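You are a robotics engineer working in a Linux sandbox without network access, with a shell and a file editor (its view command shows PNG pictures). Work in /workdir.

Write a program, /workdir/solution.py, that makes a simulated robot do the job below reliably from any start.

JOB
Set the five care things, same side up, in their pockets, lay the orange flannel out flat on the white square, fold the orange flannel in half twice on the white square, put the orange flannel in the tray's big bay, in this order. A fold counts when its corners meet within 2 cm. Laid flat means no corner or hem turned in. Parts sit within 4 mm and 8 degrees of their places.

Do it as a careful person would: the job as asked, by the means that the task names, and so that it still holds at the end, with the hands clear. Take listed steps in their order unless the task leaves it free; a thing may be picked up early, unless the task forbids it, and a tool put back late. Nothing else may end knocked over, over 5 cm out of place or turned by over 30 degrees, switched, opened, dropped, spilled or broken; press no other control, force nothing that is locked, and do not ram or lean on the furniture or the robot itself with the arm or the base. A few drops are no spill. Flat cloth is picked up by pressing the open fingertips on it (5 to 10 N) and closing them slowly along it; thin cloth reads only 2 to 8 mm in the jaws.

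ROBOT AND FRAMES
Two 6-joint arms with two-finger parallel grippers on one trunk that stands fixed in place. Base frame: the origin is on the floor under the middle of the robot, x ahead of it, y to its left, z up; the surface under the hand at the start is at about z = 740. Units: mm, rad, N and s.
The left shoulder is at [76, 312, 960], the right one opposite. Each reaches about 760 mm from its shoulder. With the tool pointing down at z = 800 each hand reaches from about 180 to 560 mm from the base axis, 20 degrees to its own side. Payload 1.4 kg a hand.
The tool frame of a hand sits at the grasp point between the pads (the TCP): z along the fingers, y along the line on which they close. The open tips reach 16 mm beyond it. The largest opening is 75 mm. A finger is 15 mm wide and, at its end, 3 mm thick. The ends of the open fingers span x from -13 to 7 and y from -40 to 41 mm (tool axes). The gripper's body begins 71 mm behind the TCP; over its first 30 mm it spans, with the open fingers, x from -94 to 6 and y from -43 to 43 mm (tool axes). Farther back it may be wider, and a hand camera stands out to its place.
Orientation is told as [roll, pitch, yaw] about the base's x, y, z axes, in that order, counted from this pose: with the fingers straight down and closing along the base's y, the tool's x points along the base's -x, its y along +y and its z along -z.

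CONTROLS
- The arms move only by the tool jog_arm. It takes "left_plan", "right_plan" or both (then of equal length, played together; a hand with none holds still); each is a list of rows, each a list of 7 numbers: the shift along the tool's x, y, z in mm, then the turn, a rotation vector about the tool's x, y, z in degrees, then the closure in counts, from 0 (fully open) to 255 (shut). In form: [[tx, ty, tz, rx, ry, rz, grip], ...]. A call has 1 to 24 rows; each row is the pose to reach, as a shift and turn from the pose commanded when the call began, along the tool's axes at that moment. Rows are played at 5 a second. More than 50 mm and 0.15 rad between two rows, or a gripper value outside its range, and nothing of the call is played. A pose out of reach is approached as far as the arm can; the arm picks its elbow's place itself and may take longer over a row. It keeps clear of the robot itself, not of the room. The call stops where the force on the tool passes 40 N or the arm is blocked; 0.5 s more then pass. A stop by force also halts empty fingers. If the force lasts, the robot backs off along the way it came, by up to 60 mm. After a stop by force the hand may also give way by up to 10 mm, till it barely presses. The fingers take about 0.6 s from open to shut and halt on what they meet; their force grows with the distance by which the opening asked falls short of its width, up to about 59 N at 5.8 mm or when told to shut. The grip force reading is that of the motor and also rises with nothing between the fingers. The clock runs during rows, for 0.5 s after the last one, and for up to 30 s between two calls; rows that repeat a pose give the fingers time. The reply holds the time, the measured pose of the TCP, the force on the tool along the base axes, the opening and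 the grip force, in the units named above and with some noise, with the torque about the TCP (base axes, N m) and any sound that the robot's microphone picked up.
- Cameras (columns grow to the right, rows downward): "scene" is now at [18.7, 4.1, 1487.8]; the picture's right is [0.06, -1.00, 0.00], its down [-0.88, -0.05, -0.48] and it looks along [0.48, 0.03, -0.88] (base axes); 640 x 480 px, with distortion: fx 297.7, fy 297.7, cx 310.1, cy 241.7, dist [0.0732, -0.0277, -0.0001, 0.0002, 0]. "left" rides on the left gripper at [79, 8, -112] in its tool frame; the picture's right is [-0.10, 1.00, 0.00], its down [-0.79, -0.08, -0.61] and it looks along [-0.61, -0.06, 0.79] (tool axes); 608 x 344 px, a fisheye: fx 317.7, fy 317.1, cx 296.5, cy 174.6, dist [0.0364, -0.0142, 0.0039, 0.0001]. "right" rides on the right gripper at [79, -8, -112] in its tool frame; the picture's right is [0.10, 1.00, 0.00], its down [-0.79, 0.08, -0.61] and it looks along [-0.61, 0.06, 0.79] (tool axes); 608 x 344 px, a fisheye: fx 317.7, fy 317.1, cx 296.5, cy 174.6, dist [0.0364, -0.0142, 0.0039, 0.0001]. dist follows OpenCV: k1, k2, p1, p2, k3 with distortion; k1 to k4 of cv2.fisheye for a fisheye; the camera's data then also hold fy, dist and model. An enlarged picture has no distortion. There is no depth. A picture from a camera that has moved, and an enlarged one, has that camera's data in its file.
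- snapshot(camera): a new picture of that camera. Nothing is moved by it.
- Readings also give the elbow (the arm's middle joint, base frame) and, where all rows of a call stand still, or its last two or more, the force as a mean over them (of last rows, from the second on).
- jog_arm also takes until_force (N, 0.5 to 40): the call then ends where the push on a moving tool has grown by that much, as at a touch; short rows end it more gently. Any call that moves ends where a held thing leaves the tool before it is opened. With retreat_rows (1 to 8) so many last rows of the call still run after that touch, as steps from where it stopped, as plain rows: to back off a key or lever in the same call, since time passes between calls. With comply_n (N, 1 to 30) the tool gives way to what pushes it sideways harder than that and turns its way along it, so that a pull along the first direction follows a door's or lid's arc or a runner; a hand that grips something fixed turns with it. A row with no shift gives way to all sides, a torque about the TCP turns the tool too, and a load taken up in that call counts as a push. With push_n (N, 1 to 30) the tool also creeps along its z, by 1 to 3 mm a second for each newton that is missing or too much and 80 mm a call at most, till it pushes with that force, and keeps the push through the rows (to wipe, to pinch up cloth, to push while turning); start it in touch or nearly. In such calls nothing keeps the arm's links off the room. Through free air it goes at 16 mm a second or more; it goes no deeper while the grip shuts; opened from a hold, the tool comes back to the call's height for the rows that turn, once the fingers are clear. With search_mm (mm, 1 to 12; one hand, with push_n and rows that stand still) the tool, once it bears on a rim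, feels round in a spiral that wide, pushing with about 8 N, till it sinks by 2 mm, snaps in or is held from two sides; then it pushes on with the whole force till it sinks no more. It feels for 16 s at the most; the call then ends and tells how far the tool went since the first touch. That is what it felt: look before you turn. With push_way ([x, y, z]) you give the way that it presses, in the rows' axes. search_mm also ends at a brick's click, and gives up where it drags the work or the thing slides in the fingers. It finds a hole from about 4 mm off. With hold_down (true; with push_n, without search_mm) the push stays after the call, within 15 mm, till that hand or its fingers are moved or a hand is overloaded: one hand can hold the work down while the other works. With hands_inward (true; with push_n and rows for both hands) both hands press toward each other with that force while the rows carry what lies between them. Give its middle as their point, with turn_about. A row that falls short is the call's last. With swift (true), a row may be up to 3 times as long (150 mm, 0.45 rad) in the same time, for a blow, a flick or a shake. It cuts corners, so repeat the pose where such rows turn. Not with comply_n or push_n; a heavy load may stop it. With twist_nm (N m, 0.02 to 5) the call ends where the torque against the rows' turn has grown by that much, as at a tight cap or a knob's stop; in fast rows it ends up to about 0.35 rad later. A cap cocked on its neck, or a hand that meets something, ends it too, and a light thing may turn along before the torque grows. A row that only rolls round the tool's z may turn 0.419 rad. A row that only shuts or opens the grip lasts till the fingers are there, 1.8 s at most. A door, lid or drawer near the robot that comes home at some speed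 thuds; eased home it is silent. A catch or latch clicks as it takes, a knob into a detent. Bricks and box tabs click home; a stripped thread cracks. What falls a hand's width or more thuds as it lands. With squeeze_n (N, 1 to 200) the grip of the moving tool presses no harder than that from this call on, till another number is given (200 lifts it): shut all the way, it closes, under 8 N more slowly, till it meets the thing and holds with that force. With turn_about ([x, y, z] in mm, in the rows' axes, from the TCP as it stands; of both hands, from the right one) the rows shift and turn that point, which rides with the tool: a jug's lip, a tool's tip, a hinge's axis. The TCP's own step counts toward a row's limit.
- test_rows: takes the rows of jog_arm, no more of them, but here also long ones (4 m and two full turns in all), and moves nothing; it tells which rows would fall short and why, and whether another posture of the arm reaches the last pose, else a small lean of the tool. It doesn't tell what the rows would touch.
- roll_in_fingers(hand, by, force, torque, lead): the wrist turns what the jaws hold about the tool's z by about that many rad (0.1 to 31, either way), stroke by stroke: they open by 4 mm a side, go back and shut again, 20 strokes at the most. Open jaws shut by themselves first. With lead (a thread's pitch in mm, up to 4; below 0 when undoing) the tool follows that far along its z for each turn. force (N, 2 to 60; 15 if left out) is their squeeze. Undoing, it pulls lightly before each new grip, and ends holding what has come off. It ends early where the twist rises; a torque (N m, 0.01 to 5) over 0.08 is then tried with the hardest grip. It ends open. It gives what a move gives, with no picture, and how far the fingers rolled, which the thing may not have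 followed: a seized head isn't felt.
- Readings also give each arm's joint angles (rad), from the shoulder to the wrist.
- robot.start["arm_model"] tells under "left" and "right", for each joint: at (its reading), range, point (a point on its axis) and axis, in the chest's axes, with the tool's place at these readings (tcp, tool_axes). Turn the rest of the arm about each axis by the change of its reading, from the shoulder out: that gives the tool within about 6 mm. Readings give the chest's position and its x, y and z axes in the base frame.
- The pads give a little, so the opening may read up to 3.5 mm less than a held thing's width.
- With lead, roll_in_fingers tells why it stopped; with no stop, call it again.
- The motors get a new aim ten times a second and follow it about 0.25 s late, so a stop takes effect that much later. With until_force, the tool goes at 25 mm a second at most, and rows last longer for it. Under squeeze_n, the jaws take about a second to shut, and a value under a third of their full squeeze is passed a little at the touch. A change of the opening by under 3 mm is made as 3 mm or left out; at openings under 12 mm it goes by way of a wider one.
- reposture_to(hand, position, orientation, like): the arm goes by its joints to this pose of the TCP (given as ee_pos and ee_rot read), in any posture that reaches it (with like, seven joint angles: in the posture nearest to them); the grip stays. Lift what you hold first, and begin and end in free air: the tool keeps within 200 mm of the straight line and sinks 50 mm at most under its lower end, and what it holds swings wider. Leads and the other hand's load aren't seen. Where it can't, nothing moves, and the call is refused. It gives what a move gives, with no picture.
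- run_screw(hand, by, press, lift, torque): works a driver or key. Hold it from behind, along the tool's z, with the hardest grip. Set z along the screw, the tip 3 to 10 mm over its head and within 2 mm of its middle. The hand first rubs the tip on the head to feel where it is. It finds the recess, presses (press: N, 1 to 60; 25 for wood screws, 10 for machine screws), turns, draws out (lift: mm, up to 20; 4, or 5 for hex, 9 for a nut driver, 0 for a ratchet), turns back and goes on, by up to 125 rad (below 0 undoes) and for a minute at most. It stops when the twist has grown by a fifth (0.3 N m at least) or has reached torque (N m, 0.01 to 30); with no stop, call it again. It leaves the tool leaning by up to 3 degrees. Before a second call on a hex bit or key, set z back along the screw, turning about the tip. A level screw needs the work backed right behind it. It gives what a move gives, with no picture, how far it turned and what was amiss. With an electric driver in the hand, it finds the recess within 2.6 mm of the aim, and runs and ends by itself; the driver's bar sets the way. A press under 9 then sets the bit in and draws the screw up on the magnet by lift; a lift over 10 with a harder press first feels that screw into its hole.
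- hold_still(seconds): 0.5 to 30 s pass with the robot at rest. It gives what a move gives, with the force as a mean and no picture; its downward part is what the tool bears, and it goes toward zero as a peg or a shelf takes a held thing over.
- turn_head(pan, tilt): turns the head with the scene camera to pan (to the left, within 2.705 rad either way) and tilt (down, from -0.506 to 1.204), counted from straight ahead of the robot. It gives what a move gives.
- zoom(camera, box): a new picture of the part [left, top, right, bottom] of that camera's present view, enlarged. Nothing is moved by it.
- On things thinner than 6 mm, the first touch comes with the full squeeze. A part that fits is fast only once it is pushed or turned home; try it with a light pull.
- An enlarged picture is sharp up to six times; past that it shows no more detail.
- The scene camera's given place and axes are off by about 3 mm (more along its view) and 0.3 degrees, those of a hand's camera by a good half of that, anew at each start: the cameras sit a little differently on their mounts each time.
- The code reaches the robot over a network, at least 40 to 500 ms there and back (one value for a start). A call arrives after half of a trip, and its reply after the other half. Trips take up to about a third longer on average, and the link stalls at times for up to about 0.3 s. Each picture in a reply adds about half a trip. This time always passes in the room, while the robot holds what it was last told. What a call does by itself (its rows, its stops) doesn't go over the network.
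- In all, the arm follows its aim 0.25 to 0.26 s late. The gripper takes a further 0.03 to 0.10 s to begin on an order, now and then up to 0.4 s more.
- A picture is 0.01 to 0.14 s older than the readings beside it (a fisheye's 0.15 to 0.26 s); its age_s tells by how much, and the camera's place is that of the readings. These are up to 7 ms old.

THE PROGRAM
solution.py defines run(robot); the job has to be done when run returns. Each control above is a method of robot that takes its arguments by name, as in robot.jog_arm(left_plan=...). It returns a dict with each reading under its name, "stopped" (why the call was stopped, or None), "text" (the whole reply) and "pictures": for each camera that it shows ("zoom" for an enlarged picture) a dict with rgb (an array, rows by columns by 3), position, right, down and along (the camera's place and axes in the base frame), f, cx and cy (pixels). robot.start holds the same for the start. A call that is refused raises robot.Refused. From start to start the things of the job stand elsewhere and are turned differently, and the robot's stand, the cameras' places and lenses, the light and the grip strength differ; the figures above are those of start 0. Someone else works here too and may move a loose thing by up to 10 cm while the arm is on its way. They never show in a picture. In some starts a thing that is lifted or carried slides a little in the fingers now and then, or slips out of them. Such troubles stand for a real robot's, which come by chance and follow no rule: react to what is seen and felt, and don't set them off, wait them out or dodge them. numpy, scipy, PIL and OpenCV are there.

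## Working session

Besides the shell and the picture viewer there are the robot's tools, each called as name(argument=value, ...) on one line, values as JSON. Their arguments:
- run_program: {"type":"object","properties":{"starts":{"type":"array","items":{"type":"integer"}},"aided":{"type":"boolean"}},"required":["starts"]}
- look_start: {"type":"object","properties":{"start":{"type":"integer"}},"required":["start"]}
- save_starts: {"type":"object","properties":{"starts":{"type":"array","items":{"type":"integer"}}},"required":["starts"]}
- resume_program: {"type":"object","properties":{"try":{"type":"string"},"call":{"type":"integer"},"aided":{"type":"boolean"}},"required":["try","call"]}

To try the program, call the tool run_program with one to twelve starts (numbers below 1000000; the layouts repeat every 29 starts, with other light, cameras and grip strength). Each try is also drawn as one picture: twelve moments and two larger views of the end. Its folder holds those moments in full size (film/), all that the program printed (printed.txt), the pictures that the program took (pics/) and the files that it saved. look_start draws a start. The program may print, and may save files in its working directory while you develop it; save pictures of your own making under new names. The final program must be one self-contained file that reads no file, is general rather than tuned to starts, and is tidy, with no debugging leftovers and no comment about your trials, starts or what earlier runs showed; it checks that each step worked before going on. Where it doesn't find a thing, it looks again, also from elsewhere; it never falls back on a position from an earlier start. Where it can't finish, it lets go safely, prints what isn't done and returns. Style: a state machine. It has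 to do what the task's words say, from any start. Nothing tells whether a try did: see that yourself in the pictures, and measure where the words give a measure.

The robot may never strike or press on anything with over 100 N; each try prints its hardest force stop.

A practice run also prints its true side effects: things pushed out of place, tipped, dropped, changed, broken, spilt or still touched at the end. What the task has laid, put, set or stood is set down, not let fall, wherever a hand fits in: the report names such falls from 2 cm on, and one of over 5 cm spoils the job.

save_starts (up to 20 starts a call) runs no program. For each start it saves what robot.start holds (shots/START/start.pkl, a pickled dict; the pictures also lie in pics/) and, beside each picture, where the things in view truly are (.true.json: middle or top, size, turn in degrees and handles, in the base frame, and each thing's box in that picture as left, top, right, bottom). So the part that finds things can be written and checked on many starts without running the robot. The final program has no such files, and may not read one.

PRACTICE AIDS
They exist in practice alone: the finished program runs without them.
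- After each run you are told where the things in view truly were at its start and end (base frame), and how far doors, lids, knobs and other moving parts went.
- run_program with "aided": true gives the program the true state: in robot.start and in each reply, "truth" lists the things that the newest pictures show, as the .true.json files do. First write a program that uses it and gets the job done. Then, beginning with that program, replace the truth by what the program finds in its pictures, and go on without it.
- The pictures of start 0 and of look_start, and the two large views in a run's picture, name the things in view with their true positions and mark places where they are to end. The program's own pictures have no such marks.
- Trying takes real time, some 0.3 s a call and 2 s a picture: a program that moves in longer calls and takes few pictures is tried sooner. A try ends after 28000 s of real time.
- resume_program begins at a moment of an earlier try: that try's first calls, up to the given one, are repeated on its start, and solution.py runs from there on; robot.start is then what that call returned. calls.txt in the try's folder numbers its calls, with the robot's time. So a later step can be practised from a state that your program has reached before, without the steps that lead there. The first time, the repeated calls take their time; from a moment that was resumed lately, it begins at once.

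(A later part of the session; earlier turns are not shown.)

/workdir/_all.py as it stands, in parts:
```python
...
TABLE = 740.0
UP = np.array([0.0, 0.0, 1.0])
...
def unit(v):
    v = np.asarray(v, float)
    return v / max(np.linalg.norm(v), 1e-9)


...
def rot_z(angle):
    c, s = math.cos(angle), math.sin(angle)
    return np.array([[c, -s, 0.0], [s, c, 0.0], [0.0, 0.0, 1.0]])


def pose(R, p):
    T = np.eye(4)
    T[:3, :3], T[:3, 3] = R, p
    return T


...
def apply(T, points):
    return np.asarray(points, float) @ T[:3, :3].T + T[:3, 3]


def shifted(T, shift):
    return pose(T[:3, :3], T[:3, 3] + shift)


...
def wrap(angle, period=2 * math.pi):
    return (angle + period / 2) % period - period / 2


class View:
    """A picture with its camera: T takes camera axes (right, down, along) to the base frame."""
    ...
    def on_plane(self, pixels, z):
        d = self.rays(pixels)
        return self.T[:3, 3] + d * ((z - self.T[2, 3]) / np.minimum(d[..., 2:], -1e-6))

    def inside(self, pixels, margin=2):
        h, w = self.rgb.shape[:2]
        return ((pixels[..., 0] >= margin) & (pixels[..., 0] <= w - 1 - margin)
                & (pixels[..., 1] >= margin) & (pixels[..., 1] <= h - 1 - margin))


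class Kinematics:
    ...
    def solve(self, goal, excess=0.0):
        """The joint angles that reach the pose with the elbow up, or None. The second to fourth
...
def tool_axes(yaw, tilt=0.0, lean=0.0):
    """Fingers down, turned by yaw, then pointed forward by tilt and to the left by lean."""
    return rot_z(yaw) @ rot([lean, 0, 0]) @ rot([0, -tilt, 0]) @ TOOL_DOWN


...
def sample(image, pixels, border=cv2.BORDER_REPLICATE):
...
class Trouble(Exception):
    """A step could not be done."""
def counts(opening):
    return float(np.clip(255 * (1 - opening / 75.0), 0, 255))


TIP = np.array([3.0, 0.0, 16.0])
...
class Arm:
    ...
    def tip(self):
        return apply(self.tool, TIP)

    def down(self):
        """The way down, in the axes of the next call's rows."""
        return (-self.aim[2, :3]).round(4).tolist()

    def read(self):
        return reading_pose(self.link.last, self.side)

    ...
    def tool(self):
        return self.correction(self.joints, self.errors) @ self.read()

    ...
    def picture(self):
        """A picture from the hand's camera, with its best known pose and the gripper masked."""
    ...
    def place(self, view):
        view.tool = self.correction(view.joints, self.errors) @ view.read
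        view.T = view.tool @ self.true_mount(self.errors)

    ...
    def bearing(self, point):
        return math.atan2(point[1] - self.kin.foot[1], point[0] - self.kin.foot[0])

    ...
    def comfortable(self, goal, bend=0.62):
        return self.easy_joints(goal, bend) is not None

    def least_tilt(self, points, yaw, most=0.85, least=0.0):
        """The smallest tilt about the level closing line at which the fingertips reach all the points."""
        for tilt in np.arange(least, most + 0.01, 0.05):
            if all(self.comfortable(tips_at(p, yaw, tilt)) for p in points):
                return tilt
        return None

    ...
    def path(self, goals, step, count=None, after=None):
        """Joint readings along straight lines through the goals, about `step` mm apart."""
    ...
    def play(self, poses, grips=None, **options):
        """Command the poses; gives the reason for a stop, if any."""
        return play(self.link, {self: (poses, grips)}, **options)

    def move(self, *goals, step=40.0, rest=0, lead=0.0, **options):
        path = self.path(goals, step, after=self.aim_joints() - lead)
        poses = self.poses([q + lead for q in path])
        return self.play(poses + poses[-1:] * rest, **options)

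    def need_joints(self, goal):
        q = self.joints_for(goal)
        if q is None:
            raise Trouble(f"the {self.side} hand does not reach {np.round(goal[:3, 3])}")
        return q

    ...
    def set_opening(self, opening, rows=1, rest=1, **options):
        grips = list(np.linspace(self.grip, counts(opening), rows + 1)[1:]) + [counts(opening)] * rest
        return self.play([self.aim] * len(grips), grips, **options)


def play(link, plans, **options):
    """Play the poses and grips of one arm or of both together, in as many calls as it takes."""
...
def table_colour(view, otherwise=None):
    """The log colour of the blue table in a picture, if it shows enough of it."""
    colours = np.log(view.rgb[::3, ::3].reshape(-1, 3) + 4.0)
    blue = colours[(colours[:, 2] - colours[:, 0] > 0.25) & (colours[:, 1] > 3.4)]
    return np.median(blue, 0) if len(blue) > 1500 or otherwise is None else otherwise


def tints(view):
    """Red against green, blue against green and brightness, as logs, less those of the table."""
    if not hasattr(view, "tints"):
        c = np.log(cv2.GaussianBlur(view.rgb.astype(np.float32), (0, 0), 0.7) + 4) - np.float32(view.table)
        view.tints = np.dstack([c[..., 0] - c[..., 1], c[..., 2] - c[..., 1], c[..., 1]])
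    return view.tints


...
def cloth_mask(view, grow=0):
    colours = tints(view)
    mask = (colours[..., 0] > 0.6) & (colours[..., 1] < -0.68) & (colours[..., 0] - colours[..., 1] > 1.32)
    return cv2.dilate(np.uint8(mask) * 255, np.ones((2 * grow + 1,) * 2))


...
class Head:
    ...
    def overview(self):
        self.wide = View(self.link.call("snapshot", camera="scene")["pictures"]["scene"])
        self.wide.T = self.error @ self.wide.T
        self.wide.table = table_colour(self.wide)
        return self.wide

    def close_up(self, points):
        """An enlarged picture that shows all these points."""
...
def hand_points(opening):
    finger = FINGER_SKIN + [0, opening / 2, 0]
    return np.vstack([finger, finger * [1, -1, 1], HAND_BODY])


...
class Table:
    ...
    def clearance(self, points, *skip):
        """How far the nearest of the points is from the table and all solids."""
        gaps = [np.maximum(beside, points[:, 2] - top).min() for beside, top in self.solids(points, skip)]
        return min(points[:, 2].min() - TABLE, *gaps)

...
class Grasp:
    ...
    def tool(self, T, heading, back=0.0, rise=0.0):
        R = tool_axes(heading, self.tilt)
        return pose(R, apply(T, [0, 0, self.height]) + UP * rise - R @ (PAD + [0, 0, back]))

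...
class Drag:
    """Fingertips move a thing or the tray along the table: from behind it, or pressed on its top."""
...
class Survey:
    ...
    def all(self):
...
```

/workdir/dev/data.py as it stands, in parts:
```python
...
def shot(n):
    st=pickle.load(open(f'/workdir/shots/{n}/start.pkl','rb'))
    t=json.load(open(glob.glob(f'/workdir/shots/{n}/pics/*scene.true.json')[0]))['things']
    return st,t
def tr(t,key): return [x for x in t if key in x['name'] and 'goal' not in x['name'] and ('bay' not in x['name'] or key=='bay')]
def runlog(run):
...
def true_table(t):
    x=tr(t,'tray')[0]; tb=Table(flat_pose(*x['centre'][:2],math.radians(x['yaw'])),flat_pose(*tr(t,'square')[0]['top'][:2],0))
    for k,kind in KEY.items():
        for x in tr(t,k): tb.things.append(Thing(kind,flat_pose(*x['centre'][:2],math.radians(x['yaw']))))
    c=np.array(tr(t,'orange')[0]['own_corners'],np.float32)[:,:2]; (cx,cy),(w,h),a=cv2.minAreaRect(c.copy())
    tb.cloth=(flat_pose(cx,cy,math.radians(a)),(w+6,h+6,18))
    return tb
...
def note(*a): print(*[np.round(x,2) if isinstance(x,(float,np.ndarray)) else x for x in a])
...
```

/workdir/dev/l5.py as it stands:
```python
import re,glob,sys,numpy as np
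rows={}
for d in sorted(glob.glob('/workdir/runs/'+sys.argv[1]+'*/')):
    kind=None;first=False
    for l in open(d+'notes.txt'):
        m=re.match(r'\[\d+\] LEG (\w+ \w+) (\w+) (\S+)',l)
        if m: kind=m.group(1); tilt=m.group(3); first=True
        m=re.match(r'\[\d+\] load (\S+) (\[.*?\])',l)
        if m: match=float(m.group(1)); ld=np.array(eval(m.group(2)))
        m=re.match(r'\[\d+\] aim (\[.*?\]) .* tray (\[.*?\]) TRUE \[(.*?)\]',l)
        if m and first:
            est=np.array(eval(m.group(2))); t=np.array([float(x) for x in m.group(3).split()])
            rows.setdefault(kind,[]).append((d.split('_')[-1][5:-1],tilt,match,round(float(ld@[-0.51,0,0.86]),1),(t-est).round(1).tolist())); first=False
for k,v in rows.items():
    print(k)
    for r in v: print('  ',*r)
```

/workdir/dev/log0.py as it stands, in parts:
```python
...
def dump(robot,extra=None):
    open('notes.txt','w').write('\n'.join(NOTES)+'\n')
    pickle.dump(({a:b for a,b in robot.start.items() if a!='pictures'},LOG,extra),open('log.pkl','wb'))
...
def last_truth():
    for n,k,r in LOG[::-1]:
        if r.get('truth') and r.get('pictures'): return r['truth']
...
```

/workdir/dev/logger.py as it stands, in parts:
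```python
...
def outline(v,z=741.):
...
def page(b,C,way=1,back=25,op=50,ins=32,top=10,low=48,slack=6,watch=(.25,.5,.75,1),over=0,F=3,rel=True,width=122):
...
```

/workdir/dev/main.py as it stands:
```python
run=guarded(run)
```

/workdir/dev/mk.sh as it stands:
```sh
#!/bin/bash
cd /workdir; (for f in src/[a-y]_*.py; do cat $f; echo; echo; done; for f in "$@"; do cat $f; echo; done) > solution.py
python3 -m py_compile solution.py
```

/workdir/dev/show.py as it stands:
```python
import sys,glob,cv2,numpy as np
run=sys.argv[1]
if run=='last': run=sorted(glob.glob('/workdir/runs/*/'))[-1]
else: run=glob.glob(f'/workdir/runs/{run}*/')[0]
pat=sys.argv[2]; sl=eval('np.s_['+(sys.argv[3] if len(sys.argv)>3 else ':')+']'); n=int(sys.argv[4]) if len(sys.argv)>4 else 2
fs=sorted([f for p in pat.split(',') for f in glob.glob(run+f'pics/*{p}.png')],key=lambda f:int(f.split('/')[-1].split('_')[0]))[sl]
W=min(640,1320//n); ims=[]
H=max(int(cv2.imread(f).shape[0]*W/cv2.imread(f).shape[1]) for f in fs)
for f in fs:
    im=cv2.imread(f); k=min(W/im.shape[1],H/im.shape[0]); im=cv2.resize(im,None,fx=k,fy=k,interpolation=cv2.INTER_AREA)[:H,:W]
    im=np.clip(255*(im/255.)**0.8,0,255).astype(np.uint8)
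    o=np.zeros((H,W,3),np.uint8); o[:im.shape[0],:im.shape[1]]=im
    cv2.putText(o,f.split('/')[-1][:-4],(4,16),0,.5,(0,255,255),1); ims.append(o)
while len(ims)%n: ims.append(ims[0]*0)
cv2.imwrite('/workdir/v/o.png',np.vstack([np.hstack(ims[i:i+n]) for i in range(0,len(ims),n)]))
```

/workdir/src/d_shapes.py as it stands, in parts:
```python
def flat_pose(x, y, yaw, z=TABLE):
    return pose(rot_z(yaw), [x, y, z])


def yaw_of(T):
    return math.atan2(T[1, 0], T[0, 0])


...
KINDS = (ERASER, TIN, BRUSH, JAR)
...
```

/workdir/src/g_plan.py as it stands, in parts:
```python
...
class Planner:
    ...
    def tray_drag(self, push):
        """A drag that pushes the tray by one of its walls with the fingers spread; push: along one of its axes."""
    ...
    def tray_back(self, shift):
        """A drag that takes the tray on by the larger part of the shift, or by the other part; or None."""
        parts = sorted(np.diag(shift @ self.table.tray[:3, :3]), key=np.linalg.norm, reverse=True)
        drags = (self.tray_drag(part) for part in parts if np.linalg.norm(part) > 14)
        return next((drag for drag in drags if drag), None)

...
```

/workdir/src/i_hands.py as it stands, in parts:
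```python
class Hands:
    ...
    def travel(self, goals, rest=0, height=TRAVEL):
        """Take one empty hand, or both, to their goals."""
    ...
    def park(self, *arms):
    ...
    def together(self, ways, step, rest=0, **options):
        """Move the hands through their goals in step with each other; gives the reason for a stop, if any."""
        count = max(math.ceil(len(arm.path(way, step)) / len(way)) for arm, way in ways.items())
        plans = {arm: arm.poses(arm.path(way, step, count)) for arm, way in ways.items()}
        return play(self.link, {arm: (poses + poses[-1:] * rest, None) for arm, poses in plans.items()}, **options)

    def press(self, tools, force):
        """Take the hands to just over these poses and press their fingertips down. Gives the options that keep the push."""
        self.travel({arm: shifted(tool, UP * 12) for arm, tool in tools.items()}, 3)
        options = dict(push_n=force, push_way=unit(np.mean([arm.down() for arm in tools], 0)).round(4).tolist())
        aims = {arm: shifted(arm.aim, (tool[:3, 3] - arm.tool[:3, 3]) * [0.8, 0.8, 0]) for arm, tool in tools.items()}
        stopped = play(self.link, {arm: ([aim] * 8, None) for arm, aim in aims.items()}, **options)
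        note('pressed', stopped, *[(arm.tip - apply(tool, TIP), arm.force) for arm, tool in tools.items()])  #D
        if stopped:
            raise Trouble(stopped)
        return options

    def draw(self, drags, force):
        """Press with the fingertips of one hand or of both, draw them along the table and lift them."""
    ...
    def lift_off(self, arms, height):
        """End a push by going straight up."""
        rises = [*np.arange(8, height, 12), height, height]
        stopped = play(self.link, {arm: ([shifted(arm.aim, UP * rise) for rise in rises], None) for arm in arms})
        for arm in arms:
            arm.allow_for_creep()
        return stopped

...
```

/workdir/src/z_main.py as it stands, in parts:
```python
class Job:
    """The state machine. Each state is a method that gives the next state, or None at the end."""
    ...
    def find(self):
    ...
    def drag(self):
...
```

```bash
cd /workdir; python3 dev/l5.py 047 | tr '\n' ';' | sed 's/  */ /g; s/, /,/g'; echo; grep -hE 'shoved|behind|DRAG' runs/047_start15/notes.txt | sed -E 's/, /,/g' | tail -6 | cut -c1-420; grep -c TROUBLE runs/047*/notes.txt; python3 - <<'E'
import pickle
st,LOG,_=pickle.load(open('/workdir/runs/047_start15/log.pkl','rb'))
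for i,(n,k,r) in enumerate(LOG[-14:]):
    if k.get('until_force')==32: print(r['text'][:900]); print([x[:3] for x in k['right_plan'][:7]])
E
```

```text
crepe eraser; 15 0.54 1.0 3.2 [-0.1,-1.1,0.3]; 16 0.12 0.71 1.5 [-2.3,1.1,-2.2]; 25 0.46 1.0 2.3 [-3.5,-0.2,2.1]; 25 0.46 0.52 4.9 [0.6,-2.3,0.4];wax tin; 15 0.24 0.65 -1.6 [-0.7,0.7,-2.3]; 15 0.36 0.78 0.1 [0.3,1.1,-1.2]; 16 0.0 1.0 -0.8 [0.4,0.2,0.5]; 16 0.0 1.0 -0.2 [0.5,0.4,0.0]; 25 0.0 0.97 -1.2 [-1.1,-0.6,0.3]; 25 0.24 0.91 -0.3 [-0.7,-0.7,0.0];welt brush; 15 0.12 0.67 -1.8 [-0.6,0.0,-1.0]; 15 0.0 0.74 2.3 [0.2,0.6,-1.0]; 16 0.0 0.94 -0.5 [0.4,0.7,-0.8]; 16 0.0 0.99 2.0 [0.6,-0.3,-1.4]; 25 -0.12 0.97 -0.5 [0.4,0.8,-2.2];cream jar; 15 0.0 0.92 0.6 [-1.1,0.7,1.0]; 16 0.0 0.97 0.5 [0.7,0.6,0.9]; 25 0.12 0.93 -0.0 [-0.2,0.4,1.2];
[425] DRAG None False right [428.5,-260.42,768.58] [0.46,0.0,-0.89] [212.18,0.62,0.0] [623.85,-259.85]
[429] behind [-0.19,0.5,-1.04] None
[430] shoved [-209.86,0.3,-3.04] stopped in row 5 (right hand): the force on the tool changed by as much as was asked; the commanded pose now lies on the row's line,as far along as the tool got [0.6,-0.9,-0.4]
[436] DRAG None False right [428.65,-260.42,768.58] [0.46,0.0,-0.89] [212.03,0.63,0.0] [623.85,-259.84]
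[440] behind [-0.89,0.18,-1.41] None
[441] shoved [-209.9,-0.64,-3.23] stopped in row 6 (right hand): the force on the tool changed by as much as was asked; the commanded pose now lies on the row's line,as far along as the tool got [0.9,0.4,-0.3]
runs/047_start15/notes.txt:2
runs/047_start16/notes.txt:0
runs/047_start25/notes.txt:2
time_s: 944.9
left_ee_pos: [232.5, 558.2, 958.4]
left_ee_rot: [-0.033, -0.01, 0.619]
left_contact_force: [-0.3, -1.3, -0.1]
left_ft_torque: [-0.01, -0.02, 0.01]
left_opening: 52.0
left_grasp_force: 0.0
left_joint angles: [-0.955, 0.309, 0.0, 1.552, 1.283, 1.536, -0.335]
left_elbow: [118.1, 382.0, 1211.0]
right_ee_pos: [431.6, -265.5, 762.6]
right_ee_rot: [-0.028, -0.342, 0.028]
right_contact_force: [0.9, 0.4, -0.3]
right_ft_torque: [0.0, 0.03, -0.02]
right_opening: 69.7
right_grasp_force: 0.1
right_joint angles: [0.108, 0.555, 0.0, 2.056, 0.192, 1.627, 0.075]
right_elbow: [218.0, -283.0, 1184.0]
right joints allow a turn about the tool's z of: [2.094, -2.094]
chest position: [-0.0, -0.0, 960.0]
chest axes: [[1.0, 0.0, 0.0], [0.0, 1.0, 0.0], [0.0, 0.0, 1.0]]
head pan, tilt: [0.072, 0.963]
stopped in row 6 (right hand): the force on the tool changed by as much as was asked; the commanded p
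[[-7.021, 0.078, 3.454], [-14.104, 0.108, 6.9], [-21.186, 0.138, 10.345], [-28.269, 0.168, 13.79], [-35.351, 0.198, 17.235], [-42.432, 0.227, 20.68], [-49.514, 0.257, 24.124]]
```

```bash
cd /workdir && grep -hE 'shoved|DRAG None' runs/046_start10/notes.txt | sed -E 's/, /,/g' | cut -c1-140;  grep -hE 'TROUBLE|LEG' runs/047_start25/notes.txt runs/047_start15/notes.txt | sed -E 's/, /,/g' | cut -c1-100 | grep -B1 TROUBLE; grep -E '^\[(3[0-9][0-9])\]' runs/047_start15/notes.txt | grep -E 'LEG|aim|lowered|pocket welt|caught' | sed 's/, /,/g' | cut -c1-120 | head -14
```

```text
[200] DRAG None False right [331.77,-227.34,769.0] [0.0,0.0,-1.0] [-45.46,1.86,0.0] [437.68,-231.67]
[205] shoved [15.44,0.73,-1.69] None [4.71,-1.25,2.03]
[210] DRAG None False right [316.55,-224.84,769.0] [0.0,0.0,-1.0] [-45.46,1.85,0.0] [422.47,-229.15]
[215] shoved [11.76,0.05,-1.26] None [4.05,-0.56,-1.11]
[317] DRAG None False right [445.38,-227.46,769.0] [0.0,0.0,-1.0] [45.41,-1.78,0.0] [472.8,-228.53]
[322] shoved [-12.39,0.31,6.21] None [-6.3,0.08,1.23]
[84] LEG wax tin left 0.0 0 None [411.23,339.05] [280.0,60.0] 1.14
[90] TROUBLE the wax tin is not where it was
--
[141] LEG wax tin right 0.24 0 (66,69) [366.45,-515.57] [517.61,-159.78] 0.36
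[169] TROUBLE the welt brush is not where it was
--
[66] LEG crepe eraser right 0.54 1 (133,69.4) [313.45,21.57] [631.86,-187.5] 1.74
[69] TROUBLE the crepe eraser is not where it was
--
[103] LEG wax tin left 0.7 0 None [665.86,297.59] [340.0,30.0] 2.32
[112] TROUBLE the wax tin is not in the jaws
[305] pocket welt brush 1.5 0.16 0.98
[306] LEG cream jar right 0.0 0 (66,0) [308.05,66.51] [486.11,-260.03] 0.02
[320] aim [-0.96,2.17,19.53] [0.2,0.31,-0.0] tray [1.1,2.3,19.5] TRUE [ 0.   3.  20.5]
[325] aim [-1.51,-0.66,18.17] [-0.11,0.66,0.0] tray [-1.4,0.8,18.2] TRUE [-2.   2.  19.5]
[329] aim [0.08,0.52,19.62] [0.22,-0.14,0.0] tray [0.5,0.5,19.6] TRUE [-1.   1.  20.5]
[330] lowered [0.88,0.07,-1.26] False [-0.09,-0.16,1.56]
[335] pocket welt brush 1.53 0.13 1.0
[347] pocket welt brush 1.45 0.11 0.99
[359] pocket welt brush 1.42 0.12 0.99
[370] pocket welt brush 1.46 0.12 0.99
[381] pocket welt brush 1.47 0.13 0.98
[392] pocket welt brush 1.44 0.14 0.99
```

```bash
cd /workdir && python3 - <<'E'
def sub(f,a,b,n=1):
    s=open(f).read(); assert a in s,(f,a); open(f,'w').write(s.replace(a,b,n))
sub('src/g_plan.py','''        """A drag that takes the tray on by the larger part of the shift, or by the other part; or None."""''','''        """A short drag that takes the tray on along the larger part of the shift, or along the other; or None."""''')
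sub('src/g_plan.py','''self.tray_drag(part) for part in parts''','''self.tray_drag(part * min(1, 85 / np.linalg.norm(part))) for part in parts''')
E
ls runs/033_start87/pics runs/034_start87/pics | grep png | tr '\n' ' '; grep -n "def look" -A8 dev/logger.py | head -14; grep -n "def checkpoint" -A12 dev/logger.py; grep -n "def carry" -A8 dev/logger.py; python3 dev/show.py 033 zoom -6: 3
```

```text
051_zoom.png 052_scene.png 053_zoom.png 060_zoom.png 067_zoom.png 078_zoom.png 082_zoom.png 083_left.png 085_zoom.png 086_left.png 088_zoom.png 089_left.png 092_zoom.png 094_zoom.png 095_left.png 101_zoom.png 102_zoom.png 103_scene.png 104_zoom.png 106_left.png 116_zoom.png 117_right.png 119_zoom.png 120_right.png 122_zoom.png 123_right.png 69:    def look(s,at=None):
70-        f=scene_zoom(s.link,s.sq if at is None else at,85); return np.array(f['own_corners'])
71-    def drag(s,strokes,push=4,opening=8):
72-        tilt={a:a.least_tilt([P(p,0),P(q,0)],y) for a,(p,q,y) in strokes.items()}
73-        G=lambda a,k,z:tips_at(P(strokes[a][k],z),strokes[a][2],tilt[a])
74-        for a in strokes: a.grip=counts(opening)
75-        together(s.link,{a:[G(a,0,70)] for a in strokes},step=45)
76-        together(s.link,{a:[G(a,0,5)] for a in strokes},step=15,rest=2)
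77-        play(s.link,{a:([a.aim]*6,None) for a in strokes},push_n=push)
148:def checkpoint(b,name):
149-    pickle.dump(dict(n=len(LOG),last={k:v for k,v in b.link.last.items() if k!='pictures'},sq=b.sq,extra=getattr(b,'extra',None),arms=[{k:v for k,v in a.__dict__.items() if k not in('link','kin')} for a in (b.L,b.R)],start=b.start),open(f'ck_{name}.pkl','wb'))
150-    note('checkpoint',name,len(LOG))
151-def resume(robot,path):
152-    c=pickle.load(open(path,'rb')); b=Lab.__new__(Lab); b.robot=robot; b.link=Link(robot); b.link.last=c['last']; b.sq=c['sq']; b.extra=c['extra']; b.start=c['start']
153-    arms=[]
154-    for d in c['arms']:
155-        a=Arm.__new__(Arm); a.__dict__.update(d); a.link=b.link; a.kin=Kinematics(b.start,a.side); arms.append(a)
156-    b.L,b.R=arms; return b
157-def least_lean(a,p,z,yaw,tilt,sign):
158-    for l in range(0,44,4):
159-        if a.comfortable(G(p,z,yaw,tilt,sign*D(l))): return sign*D(l)
160-    return sign*D(43)
122:def carry(link,goals,**o):
123-    for _ in range(3):
124-        r=together(link,goals,**o)
125-        if not r: return
126-        note('STOP',r[:80]); return
127-def airfold(b,spec,start,way,opening,lift=150,length=125,push=7,tilt=0.0,extra=0,rel=30,show=True,endz=6):
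128-    """spec: arm -> (point, yaw); start: shift of the hanging line at touch down"""
129-    link=b.link
130-    ends={a:p+start+way*(length+extra) for a,(p,y) in spec.items()}
```

View /workdir/v/o.png

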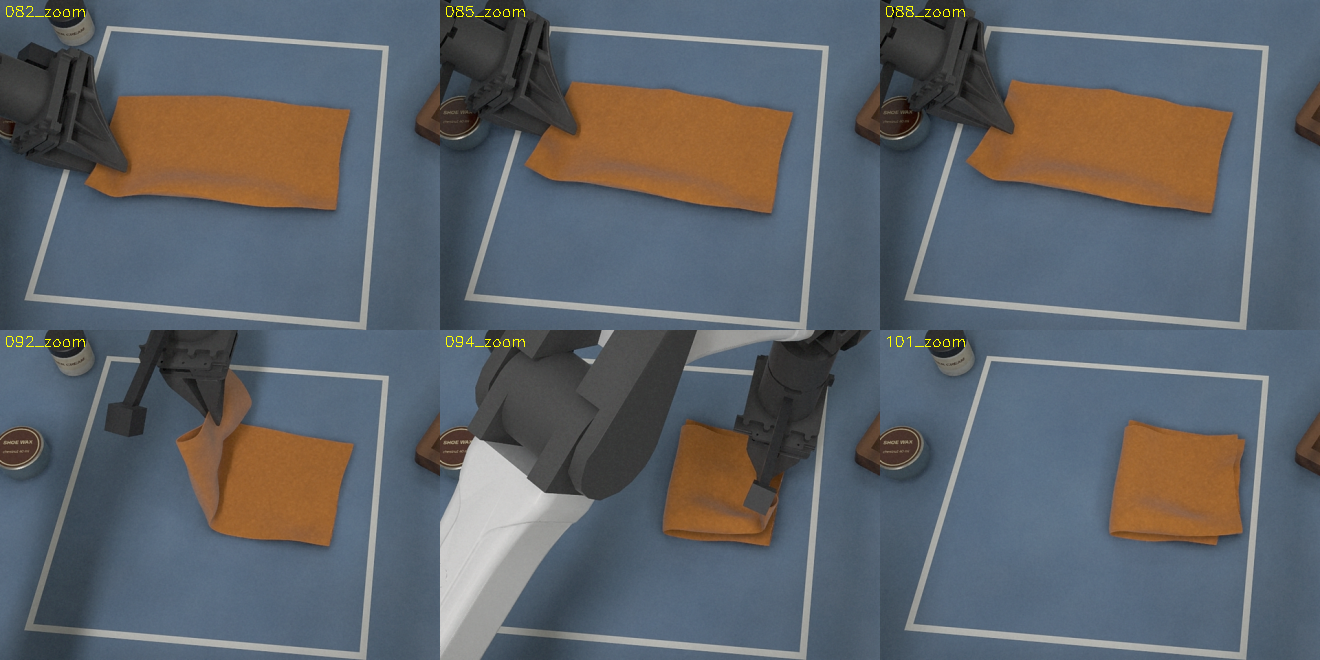

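```bash
cd /workdir && tail -12 runs/034_start87/solution.py 2>/dev/null | cut -c1-260 || ls runs/034_start87; grep -l "to_bay" dev/e*.py | xargs tail -n 9 | cut -c1-260; grep -hE "hold|low|clamp|hang|held|gaps|pressed|pinched|lengths|after zip| r " runs/033_start87/notes.txt runs/034_start87/notes.txt | sed 's/, /,/g' | cut -c1-150 | head -30
```

```text
    A.play(ps+ps[-1:]*2,[counts(o) for o in np.linspace(op,0,7)]+[255]*2); note('clamp',A.opening); C=b.look(); b.snap(A); gaps('clamped',C,h)

@guarded
def run(robot):
    b=resume(robot,'/workdir/runs/033_start87/ck_f2.pkl'); L,R,link=b.L,b.R,b.link
    d,w=b.extra; C=b.look(); c=P(C.mean(0),0); m=c-d*62-w*60
    L.grip=0; L.move(G(m-d*70,110,math.atan2(d[1],d[0]),0),rest=4); v=L.picture()
    e,out=edge_near(v,m-w*62,-w,z=745); note('edge',e,out)
    hold(L,e-out*60-d*20,D(-90),.4,-.3)
    under(b,P(e,0)+d*5,-out,s=-1)
    unhold(L); checkpoint(b,'under')

@guarded
def run(robot):
    b=resume(robot,'/workdir/runs/034_start87/ck_under.pkl'); L,R,link=b.L,b.R,b.link
    to_bay(b,[609,-220],D(-20))
[5] pressed right [-1.06,-0.73,5.03] [-0.93,-1.37,9.52] [-0.05,0.32,0.05] dz -0.08
[6] pinched [0.22,1.96,4.7] 2.1
[10] pressed left [0.5,1.49,2.57] [0.56,3.55,12.53] [0.15,0.25,-0.11] dz -0.84
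[11] pinched [-2.0,-3.96,1.71] 2.2
[12] lengths [112,113,110,113]
[20] gaps1 u,w [[-3.0,2.0],[-0.0,-1.0]]
[27] after zip [0.0,0.0,2.0] [22.5,-12.0,0.0]
[28] clamp 2.5
[30] r 105.33 124.12 64.85
[35] held max 19 way,lat [[0,-3],[2,-2],[0,3],[-3,2]]
[40] gaps2 max 12 way,lat [[-3,-4],[-1,-2],[7,1],[-3,6]]
[7] hold [3.52,1.4,5.3] [-0.32,-0.35,2.19]
[10] low [-13.91,-3.2,16.63] [342.51,103.86,761.51]
[17] clamp 4.3
[19] clamped max 13 way,lat [[-5,4],[-3,2],[0,-7],[7,1]]
```

```bash
cd /workdir && cat > src/k_flannel.py <<'E'
def level(point, height=0.0):
    return np.array([point[0], point[1], TABLE + height])


def toward(angle):
    return rot_z(angle)[:, 0]


def angle_of(way):
    return math.atan2(way[1], way[0])


def across(way):
    """The level direction to the left of this one."""
    return np.cross(UP, way)


def enclosed(polygons):
    following = np.roll(polygons, -1, -2)
    return 0.5 * (polygons[..., 0] * following[..., 1] - polygons[..., 1] * following[..., 0]).sum(-1)


class Flannel:
    """The flannel as one picture shows it.

    outline: its edge, laid on the table; rim: the part of that which nothing hides;
    corners: the four that span most of it, near right, far right, far left and near left."""

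    SIDE = 252.0
    CORNERS = np.array([[-1, -1, 0], [1, -1, 0], [1, 1, 0], [-1, 1, 0]]) / 2

    def __init__(self, view, height=1.5):
        self.view, mask = view, cloth_mask(view)
        contours = cv2.findContours(cv2.morphologyEx(mask, cv2.MORPH_OPEN, np.ones((3, 3))), cv2.RETR_EXTERNAL, cv2.CHAIN_APPROX_NONE)[0]
        contours = sorted((c[:, 0].astype(float) for c in contours if len(c) > 120), key=len, reverse=True)
        if not contours:
            raise Trouble("the flannel is not to be seen")
        colours = tints(view)
        grey = np.uint8((colours[..., 1] < -0.13) & (colours[..., 2] < 0) & (mask == 0)) * 255
        hidden = cv2.morphologyEx(grey, cv2.MORPH_OPEN, np.ones((7, 7))) | getattr(view, "hidden", 0)
        pixels = np.vstack(contours)
        seen = view.inside(pixels, 3) & (sample(cv2.dilate(hidden, np.ones((9, 9))), pixels) == 0)
        self.rim = view.on_plane(pixels[seen], TABLE + height) - UP * height
        self.outline = view.on_plane(contours[0], TABLE + height) - UP * height
        self.area = abs(enclosed(self.outline))
        self.corners = self.widest_corners()
        self.middle = self.corners.mean(0)

    def widest_corners(self):
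        hull = cv2.approxPolyDP(cv2.convexHull(np.float32(self.outline[:, :2])), 0.8, True)[:, 0].astype(float)
        if len(hull) < 4:
            raise Trouble("the flannel is not to be seen")
        quads = hull[np.array(list(itertools.combinations(range(len(hull)), 4)))]
        quad = quads[np.abs(enclosed(quads)).argmax()]
        quad = quad if enclosed(quad) > 0 else quad[::-1]
        quad = max((np.roll(quad, i, 0) for i in range(4)), key=lambda q: (q * self.CORNERS[:, :2]).sum())
        return np.array([level(corner) for corner in quad])

    def edge(self, first, last, reach=14.0):
        """The straight edge near the line between two points: its two ends, and the share of it that is seen."""
        length, way = np.linalg.norm(last - first), unit(last - first)
        s, d = (self.rim - first) @ way / length, (self.rim - first) @ across(way)
        near = (s > 0.05) & (s < 0.95) & (np.abs(d) < reach * 1.5)
        terms, d, ends = np.stack([1 - s[near], s[near]], 1), d[near], np.zeros(2)
        for scale in (reach, reach / 2, reach / 4, 2.0, 1.5):
            weighted = terms.T / (1 + ((d - terms @ ends) / scale) ** 2) ** 2
            ends = np.linalg.solve(weighted @ terms + 0.2 * np.array([[1.1, -1], [-1, 1.1]]), weighted @ d)
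        share = len(np.unique((s[near][np.abs(d - terms @ ends) < 3] * 20).astype(int))) / 18
        return first + across(way) * ends[0], last + across(way) * ends[1], share

    def fit(self, corners, reach=14.0):
        """The corners where the edges near these corners' edges meet, and the share of each edge that is seen."""
        edges = [self.edge(corners[i], corners[(i + 1) % 4], reach) for i in range(4)]
        fitted = [a + (b - a) * ((c - a) @ across(d - c)) / ((b - a) @ across(d - c))
                  for (a, b, _), (c, d, _) in zip(edges[-1:] + edges[:-1], edges)]
        return np.array(fitted), np.array([share for _, _, share in edges])

    @property
    def sides(self):
        return np.linalg.norm(self.corners - np.roll(self.corners, -1, 0), axis=1)

    @property
    def diagonals(self):
        return np.linalg.norm(self.corners[:2] - self.corners[2:], axis=1)

    @property
    def turn(self):
        offsets = self.corners - self.middle
        return math.atan2(np.cross(self.CORNERS, offsets)[:, 2].sum(), (self.CORNERS * offsets).sum())

    def is_flat(self, slack):
        """Whether it lies spread out, short of its full size by no more than the slack."""
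        return (self.sides.min() > self.SIDE - slack and self.diagonals.min() > (self.SIDE - slack) * math.sqrt(2)
                and self.area > (self.SIDE - slack) ** 2)
E
cat > dev/l7.py <<'E'
exec(open('/workdir/dev/data.py').read())
for run in ('025_start87','033_start87'):
    st,P=runlog(run); w=View([p for p in P if p['cam']=='scene'][0]['pic'])
    for z in [p for p in P if p['cam']=='zoom']:
        v=View(z['pic']); v.table=table_colour(w); t=tr(z['truth'],'orange')
        if not t: continue
        try: f=Flannel(v)
        except Trouble as e: print(e); continue
        C=np.array(t[0]['own_corners']); F,sh=f.fit(f.corners)
        print(os.path.basename(z['file']),(f.corners-C)[:,:2].round().astype(int).tolist(),(F-f.corners)[:,:2].round().astype(int).tolist(),sh.round(1),f.sides.round(),f.diagonals.round(),round(f.area**.5),f.is_flat(7))
E
cat dev/util.py | head -8; dev/mk.sh dev/log0.py src/z_main.py dev/main.py; python3 dev/l7.py | sed 's/, /,/g'
```

```text
import glob,json,pickle,sys,os,time
src=''.join(open(f).read()+'\n\n' for f in sorted(glob.glob('/workdir/src/[a-y]_*.py')))
exec(compile(src,'/workdir/_all.py','exec'))
open('/workdir/_all.py','w').write(src)
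def loadpic(path):
    d=json.load(open(path+'.json'))
    d['rgb']=cv2.imread(path+'.png')[...,::-1].copy()
    return d
027_zoom.png [[8,-2],[6,0],[2,-4],[7,-6]] [[3,4],[0,12],[1,-4],[4,0]] [0.7 1.  0.7 1. ] [149. 244. 152. 237.] [252. 313.] 183 False
038_zoom.png [[7,-2],[5,-1],[3,-5],[8,-6]] [[8,2],[2,2],[6,0],[-8,-3]] [1.  0.9 1.  0.9] [245. 252. 226. 245.] [335. 349.] 240 False
049_zoom.png [[7,-1],[4,-1],[4,-5],[10,-4]] [[7,1],[1,4],[7,1],[0,0]] [1.  0.9 1.  1. ] [253. 255. 245. 246.] [350. 356.] 249 True
065_zoom.png [[-14,103],[45,76],[107,76],[69,53]] [[21,8],[-20,16],[5,-5],[18,11]] [0.2 0.8 0.5 0.2] [ 70. 210.  51. 159.] [155. 224.] 72 False
075_zoom.png [[-275,33],[-61,-100],[221,-140],[6,-6]] [[1,7],[-4,0],[0,2],[0,6]] [0.8 1.  0.7 1. ] [250. 118. 249. 123.] [280. 273.] 175 False
the flannel is not to be seen
104_zoom.png [[-77,-90],[-43,-94],[111,-70],[4,-2]] [[-3,-2],[6,3],[-2,-9],[-1,0]] [0.9 0.6 0.9 1. ] [130. 121. 122. 121.] [189. 160.] 121 False
052_scene.png [[69,125],[-125,139],[-124,-60],[67,-58]] [[1,0],[0,0],[1,0],[-1,0]] [1. 1. 1. 1.] [62. 60. 60. 66.] [88. 87.] 63 False
053_zoom.png [[-12,9],[25,5],[3,1],[10,-1]] [[7,2],[1,4],[7,1],[1,0]] [1.  0.9 1.  1. ] [253. 255. 246. 247.] [351. 356.] 249 True
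060_zoom.png [[6,-1],[15,87],[26,-11],[-6,-7]] [[3,-6],[5,-6],[1,5],[0,2]] [0.2 1.  0.8 1. ] [245. 161. 248. 254.] [342. 294.] 217 False
067_zoom.png [[-159,-4],[-53,9],[-1,-86],[-156,-3]] [[-1,1],[-14,4],[-10,15],[-4,13]] [1.  0.1 0.2 1. ] [108. 169. 175. 256.] [231. 269.] 178 False
078_zoom.png [[-109,0],[6,0],[3,-3],[-102,-1]] [[-2,0],[2,2],[7,-1],[-3,1]] [1.  0.9 1.  0.9] [117. 253. 104. 252.] [273. 278.] 168 False
the flannel is not to be seen
086_left.png [[40,141],[81,136],[95,-74],[22,-88]] [[11,8],[7,9],[-3,-4],[10,-5]] [0.5 1.  1.  0.3] [43. 50. 75. 17.] [81. 48.] 33 False
089_left.png [[120,199],[137,197],[113,116],[89,87]] [[1,0],[3,-1],[2,-4],[5,-2]] [0.9 1.  0.3 0.8] [19. 49. 33. 19.] [47. 34.] 28 False
092_zoom.png [[-113,11],[6,-1],[17,123],[-108,128]] [[1,0],[-1,4],[0,0],[-6,0]] [1.  1.  0.1 1. ] [121. 127. 126. 121.] [176. 174.] 126 False
095_left.png [[-24,51],[158,54],[139,257],[-46,112]] [[3,-11],[0,-4],[-1,9],[-3,24]] [0.8 0.  0.5 1. ] [184. 195. 225.  61.] [257. 205.] 159 False
```

```bash
cd /workdir && python3 - <<'E'
def sub(f,a,b,n=1):
    s=open(f).read(); assert a in s,(f,a); open(f,'w').write(s.replace(a,b,n))
f='src/k_flannel.py'
s=open(f).read()
a=s.index('    def fit(self'); b=s.index('    @property\n    def sides')
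s=s[:a]+'''    def corner(self, near, outward, reach=30.0):
        """The corner near a point that sticks out in the given direction; None if it doesn't show."""
        close = np.linalg.norm(self.points - near, axis=1) < reach
        best = np.where(close, self.points @ outward, -np.inf).argmax()
        found = close[best] and self.seen[best] and np.linalg.norm(self.points[best] - near) < reach - 3
        return self.points[best] if found else None

'''+s[b:]
s=s.replace('''        seen = view.inside(pixels, 3) & (sample(cv2.dilate(hidden, np.ones((9, 9))), pixels) == 0)
        self.rim = view.on_plane(pixels[seen], TABLE + height) - UP * height
        self.outline = view.on_plane(contours[0], TABLE + height) - UP * height
''','''        self.seen = view.inside(pixels, 3) & (sample(cv2.dilate(hidden, np.ones((9, 9))), pixels) == 0)
        self.points = view.on_plane(pixels, TABLE + height) - UP * height
        self.outline, self.rim = self.points[:len(contours[0])], self.points[self.seen]
''')
open(f,'w').write(s)
sub('src/i_hands.py','''        options = dict(push_n=force, push_way=unit(np.mean([arm.down() for arm in tools], 0)).round(4).tolist())''','''        options = dict(push_n=force, push_way=[0, 0, 1] if len(tools) > 1 else [*tools][0].down())''')
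E
cat > src/l_folder.py <<'E'
def fingertips(point, height, yaw, tilt=0.0, lean=0.0):
    R = tool_axes(yaw, tilt, lean)
    return pose(R, level(point, height) - R @ TIP)


def scoop(point, height, heading, dip, opening=3.0):
    """The tool's pose with one finger under the other, pointing down by the dip, and the lower tip at the point."""
    middle = toward(heading) * math.sin(dip) * opening / 2
    return fingertips(point + middle, height + math.cos(dip) * opening / 2, heading + math.pi / 2, 0, dip - math.pi / 2)


TOW = ((0, 1), (0.22, 0.92), (0.44, 0.77), (0.66, 0.53), (0.85, 0.26), (1, 0))


class Folder:
    """Spreads the flannel and folds it."""

    INSET, PINCH, PINCH_FORCE, HANG = 25.0, 55.0, 10, 150.0

    def __init__(self, hands, head):
        self.hands, self.head, self.table = hands, head, hands.table
        self.left, self.right = hands.arms
        square = self.table.square
        yaw, middle = wrap(yaw_of(square), math.pi / 2), square[:3, 3]
        self.place = flat_pose(*(middle[:2] + np.clip([380, 130] - middle[:2], -18, 18)), yaw)
        self.crease = level([np.clip(350, middle[0] - 130, middle[0] + 10), self.place[1, 3]])
        self.floor = {arm: 0.0 for arm in hands.arms}

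    def look(self):
        """The flannel from above."""
        rough = Flannel(self.head.overview(), 4.0)
        low, high = rough.outline.min(0) - 25, rough.outline.max(0) + 25
        flannel = Flannel(self.head.close_up([level([x, y]) for x in (low[0], high[0]) for y in (low[1], high[1])]))
        note('flannel', flannel.corners[:, :2].round(), flannel.sides.round(), flannel.diagonals.round(), round(flannel.area ** 0.5), true_cloth())  #D
        return flannel

    def clear(self, arm, tool, opening):
        """Whether the arm reaches the pose, with the hand clear of all but the table and the flannel."""
        points = apply(tool, hand_points(opening))
        return arm.comfortable(tool) and self.table.clearance(points[points[:, 2] > TABLE + 12], "cloth") > 4

    def stroke(self, arm, start, end):
        """The plainest way to draw the flannel from one point to another with the fingertips; None if there is none."""
        options = itertools.product((0, 0.4, -0.4, 0.9, -0.9, 1.4, -1.4), np.arange(-0.3, 0.8, 0.1))
        for roll, tilt in sorted(options, key=lambda option: abs(option[0]) / 3 + abs(option[1])):
            yaw = arm.bearing((start + end) / 2) + roll
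            if all(self.clear(arm, fingertips(point, height, yaw, tilt), 8) for point in (start, end) for height in (0, 50)):
                return Drag(arm, fingertips(start, 0, yaw, tilt), end - start, 8.0)
        return None

    def on_its_place(self, flannel):
        return np.linalg.norm(flannel.middle - self.place[:3, 3]) < 22 and abs(flannel.turn - yaw_of(self.place)) < 0.14

    def spread(self, flannel):
        """Draw two corners outward: toward their places on the square or, once it lies there, along the slacker diagonal."""
        corners = flannel.corners
        outward = np.array([unit(unit(corners[i] - corners[i - 1]) + unit(corners[i] - corners[i - 3])) for i in range(4)])
        starts = corners - outward * self.INSET
        if self.on_its_place(flannel):
            first = flannel.diagonals.argmin()
            chosen = (first, first + 2)
            ends = starts + outward * ((Flannel.SIDE * math.sqrt(2) - flannel.diagonals[first]) / 2 + 7)
        else:
            ends = apply(self.place, Flannel.CORNERS * (Flannel.SIDE - self.INSET * math.sqrt(2)))
            need = ((ends - starts) * outward).sum(1)
            chosen = (need[:2].argmax(), 2 + need[2:].argmax())
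        drags = [self.stroke(arm, starts[i], ends[i]) for arm, i in zip((self.right, self.left), chosen)]
        note('spread', chosen, [drag and (drag.tool[:2, 3].round().tolist(), drag.shift[:2].round().tolist()) for drag in drags])  #D
        if not any(drags):
            raise Trouble("the flannel is out of reach")
        self.hands.draw([drag for drag in drags if drag], 4)

    def pinch(self, arm, near, far, inset, yaw, tilt):
        """Pinch the flannel up between two corners, by the inset inside their edge."""
        inward = toward(yaw) * -arm.sign
        arm.grip = counts(self.PINCH)
        self.hands.travel({arm: fingertips((near + far) / 2 + inward * inset, 55, yaw, tilt)}, 4)
        flannel, along = Flannel(arm.picture()), unit(far - near)
        seen = [flannel.corner(corner, sense * along - inward) for corner, sense in ((near, -1), (far, 1))]
        note('corners', arm.side, [c is not None and (c - k)[:2].round(1).tolist() for c, k in zip(seen, (near, far))])  #D
        if seen[0] is None or seen[1] is None:
            raise Trouble("the flannel is not where it was")
        options = self.hands.press({arm: fingertips(np.mean(seen, 0) + inward * inset, 0, yaw, tilt)}, self.PINCH_FORCE)
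        self.floor[arm] = arm.tip[2] - TABLE
        stopped = arm.set_opening(0, 16, 2, squeeze_n=200, **options)
        for _ in range(2):
            stopped = stopped and arm.set_opening(0, 4, 2, **options)
        note('pinched', arm.side, arm.tip, arm.opening, stopped)  #D
        self.check_hold(arm)

    def check_hold(self, *arms):
        for arm in arms:
            if not 1.0 < arm.opening < 10:
                raise Trouble(f"the flannel is not in the {arm.side} hand")

    def ridge_end(self, arm, middle, span, yaw, height, tilt, lean=0.0):
        """A hand's pose at its end of the ridge, leaning outward as far as its reach demands."""
        point = middle + toward(yaw) * arm.sign * span / 2
        tools = [fingertips(point, height + self.floor[arm], yaw, tilt, -more) for more in np.arange(lean, max(lean, 0.8) + 0.01, 0.04)]
        return next((tool for tool in tools if arm.comfortable(tool)), tools[-1])

    def move_ridge(self, stations, step, rest):
        stopped = self.hands.together({arm: [station[arm] for station in stations] for arm in self.hands.arms}, step, rest)
        self.check_hold(*self.hands.arms)
        if stopped:
            raise Trouble(stopped)

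    def fold_once(self, flannel):
        """Lift the flannel by both ends of its middle line and lay it down doubled, the crease toward the robot.
        The left hand keeps its hold, with one finger under the crease."""
        left, right, corners = self.left, self.right, flannel.corners
        yaw = angle_of(corners[2:].sum(0) - corners[:2].sum(0))
        end = corners[:2].mean(0) + toward(yaw) * 15
        tilts = {right: right.least_tilt([level(end, 0), level(end, 135)], yaw, least=0.25) or 0.6, left: -0.1}
        self.pinch(right, corners[0], corners[1], 15, yaw, tilts[right])
        self.pinch(left, corners[3], corners[2], 19, yaw, tilts[left])
        ridge, middle = (left.tip - right.tip) * [1, 1, 0], (left.tip + right.tip) / 2
        yaw, span, last_yaw = angle_of(ridge), np.linalg.norm(ridge) + 5, yaw_of(self.place) + math.pi / 2
        outward, last_tilts = self.place[:3, 0], {right: 0.25, left: 0.0}
        self.hands.lift_off(self.hands.arms, 20)
        self.move_ridge([{arm: self.ridge_end(arm, middle, span, yaw, self.HANG, tilts[arm]) for arm in tilts}], 14, 1)
        top = self.crease + outward * self.HANG
        self.move_ridge([{arm: self.ridge_end(arm, middle + (top - middle) * s, span, yaw + (last_yaw - yaw) * s, self.HANG,
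                                              tilts[arm] + (last_tilts[arm] - tilts[arm]) * s) for arm in tilts}
                         for s in np.linspace(0.2, 1, 5)], 14, 4)
        self.move_ridge([{arm: self.ridge_end(arm, top - outward * self.HANG * s, span, last_yaw, 6 + 117 * up, last_tilts[arm],
                                              s * math.pi / 4 * (arm is left)) for arm in tilts} for s, up in TOW], 10, 2)
        right.set_opening(30, 4, 2)
        right.move(shifted(right.tool, UP * 52 - outward * 10), step=10)
        self.hands.park(right)

    def work_jaws(self, arm, point, height, heading, dip, opening, rows=5):
        """Open or shut the jaws while the lower fingertip stays where it is."""
        openings = np.linspace(arm.opening, opening, rows + 1)[[*range(1, rows + 1), rows, rows]]
        poses = arm.poses([arm.need_joints(scoop(point, height, heading, dip, max(3.0, gap))) for gap in openings])
        arm.play(poses, [counts(gap) for gap in openings], squeeze_n=200)

    def hem(self, flannel):
        """The right and the left corner of the doubled flannel's hems."""
        right = flannel.corner(self.crease + self.place[:3, :3] @ [125, -126, 0], self.place[:3, :3] @ [1, -1, 0], 60)
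        if right is None:
            raise Trouble("the flannel's first fold has failed")
        first, last, share = flannel.edge(right, right + self.place[:3, 1] * Flannel.SIDE, 25)
        note('hem', right, first, last, share, true_cloth())  #D
        return right, right + unit(last - right) * Flannel.SIDE

    def fold_again(self):
        """Slide the left hand's lower finger along under the strip's end, clamp it there and turn it over like a page."""
        arm, dip, low = self.left, math.pi / 4, 4 + self.floor[self.left]
        right, left = self.hem(self.look())
        along, start = unit(right - left), level(arm.tip)
        outward = across(along)
        self.work_jaws(arm, start, low, angle_of(outward), dip, 24)
        clamp = left + along * 22 - outward * 48
        turn = clamp + outward * ((start - clamp) @ outward)
        arm.move(*[scoop(start + (turn - start) * s, low, angle_of(outward) - s * math.pi / 2, dip, 24)
                   for s in np.linspace(0.25, 1, 4)], step=16, rest=1)
        arm.move(scoop(clamp, low, angle_of(along), dip, 24), step=6, rest=2)
        self.work_jaws(arm, clamp, low, angle_of(along), dip, 0)
        note('clamp', arm.opening)  #D
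        self.check_hold(arm)
        checkpoint('zip')  #D
        self.turn_page()

    def turn_page(self):
        arm = self.left
        right, left = self.hem(self.look())
        along, start = unit(right - left), level(arm.tip)
        radius = ((left + right) / 2 - start) @ along
        end = start + along * 2 * radius
        heading = angle_of(along)
        last_dip = next((dip for dip in np.radians(np.arange(100, 40, -5)) if self.clear(arm, scoop(end, 12, heading, dip), 16)), 0.8)
        note('page', start, radius, (left - start) @ across(along), math.degrees(last_dip))  #D

        def station(s):
            reach = radius - 3 * math.sin(math.pi * s)
            point = start + along * (radius - reach * math.cos(math.pi * s))
            dip = math.pi / 4 + (last_dip - math.pi / 4) * min(1, 1.3 * s)
            return scoop(point, self.floor[arm] + 5 + 6 * s + reach * math.sin(math.pi * s), heading, dip)

        arm.move(*map(station, np.arange(1, 17) / 16), step=14, rest=2)
        self.check_hold(arm)
        note('held', arm.tip - end)  #D
        arm.set_opening(16, 4, 2)
        arm.move(shifted(arm.tool, along * 30 + UP * 22), step=8)
        self.hands.park(arm)
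E
cat >> dev/log0.py <<'E'
def true_cloth():
    t=last_truth(); c=[x for x in t or [] if 'orange' in x['name'] and 'own_corners' in x]
    if not c: return ''
    C=np.array(c[0]['own_corners']); g=lambda i,j:(C[j]-C[i])[:2].round().astype(int).tolist()
    if np.linalg.norm(C[0]-C[2])<90: return f'TRUE2 max {max(np.linalg.norm(a-b) for a in C for b in C):.0f} rel {g(0,1)} {g(0,2)} {g(0,3)} at {C[0].round().tolist()}'
    if np.linalg.norm(C[0]-C[1])<70: return f'TRUE1 gaps {g(0,1)} {g(3,2)} at {C[[0,3]].round().tolist()}'
    return 'TRUE '+str(C[:,:2].round().astype(int).tolist())
JOB=[]; BASE=[0]
def checkpoint(name):
    job=JOB[0]; robot=job.link.robot; job.link.robot=None
    import sys,types
    class P(pickle.Pickler):
        def persistent_id(s,o):
            if isinstance(o,Kind): return ('kind',KINDS.index(o.upright),o.upright.lying.index(o) if o is not o.upright else -1)
        def reducer_override(s,o):
            if type(o).__name__ in globals() and globals()[type(o).__name__] is type(o) and hasattr(o,'__dict__') and type(o).__name__!='Rotation':
                return (types.SimpleNamespace,(),{**o.__dict__,'_cls':type(o).__name__})
            return NotImplemented
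    P(open(f'ck_{name}.pkl','wb')).dump(job); job.link.robot=robot; note('checkpoint',name,BASE[0]+len(LOG))
def resume(robot,path):
    import types
    class U(pickle.Unpickler):
        def persistent_load(s,p): return KINDS[p[1]] if p[2]<0 else KINDS[p[1]].lying[p[2]]
        def find_class(s,m,n): return Box if n=='SimpleNamespace' else super().find_class(m,n)
    class Box:
        def __setstate__(s,d): d=dict(d); s.__class__=globals()[d.pop('_cls')]; s.__dict__.update(d)
    job=U(open(path,'rb')).load(); job.link.robot=robot; JOB[:]=[job]; return job
E
cat > dev/c1.py <<'E'
@guarded
def run(robot):
    j=Job(robot); JOB[:]=[j]; j.find(); f=j.folder=Folder(j.hands,j.head)
    for i in range(5):
        fl=f.look()
        if fl.is_flat(7) and f.on_its_place(fl): break
        f.spread(fl); j.hands.park()
    checkpoint('flat')
    f.fold_once(fl); checkpoint('f1')
    f.fold_again(); f.look(); checkpoint('f2')
E
dev/mk.sh dev/log0.py src/z_main.py dev/c1.py; python3 - <<'E'
exec(open('/workdir/dev/data.py').read())
for n in range(29):
    st,t=shot(n); sq=np.array(tr(t,'square')[0]['top'][:2]); tb=true_table(t)
    print(n,sq.astype(int).tolist(),int(min(np.abs(th.T[:2,3]-sq).max() for th in tb.things)),end='; ')
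E
```

```text
0 [397, 180] 198; 1 [347, 130] 250; 2 [347, 130] 218; 3 [347, 180] 182; 4 [347, 130] 262; 5 [397, 130] 231; 6 [347, 180] 267; 7 [397, 130] 185; 8 [347, 130] 238; 9 [347, 180] 193; 10 [397, 130] 181; 11 [347, 180] 228; 12 [397, 80] 200; 13 [397, 180] 231; 14 [347, 80] 206; 15 [397, 130] 267; 16 [447, 130] 239; 17 [397, 180] 185; 18 [347, 180] 197; 19 [397, 180] 183; 20 [347, 130] 192; 21 [347, 130] 223; 22 [347, 130] 182; 23 [397, 130] 238; 24 [347, 180] 218; 25 [347, 130] 213; 26 [397, 180] 191; 27 [347, 130] 245; 28 [347, 130] 239; 
```

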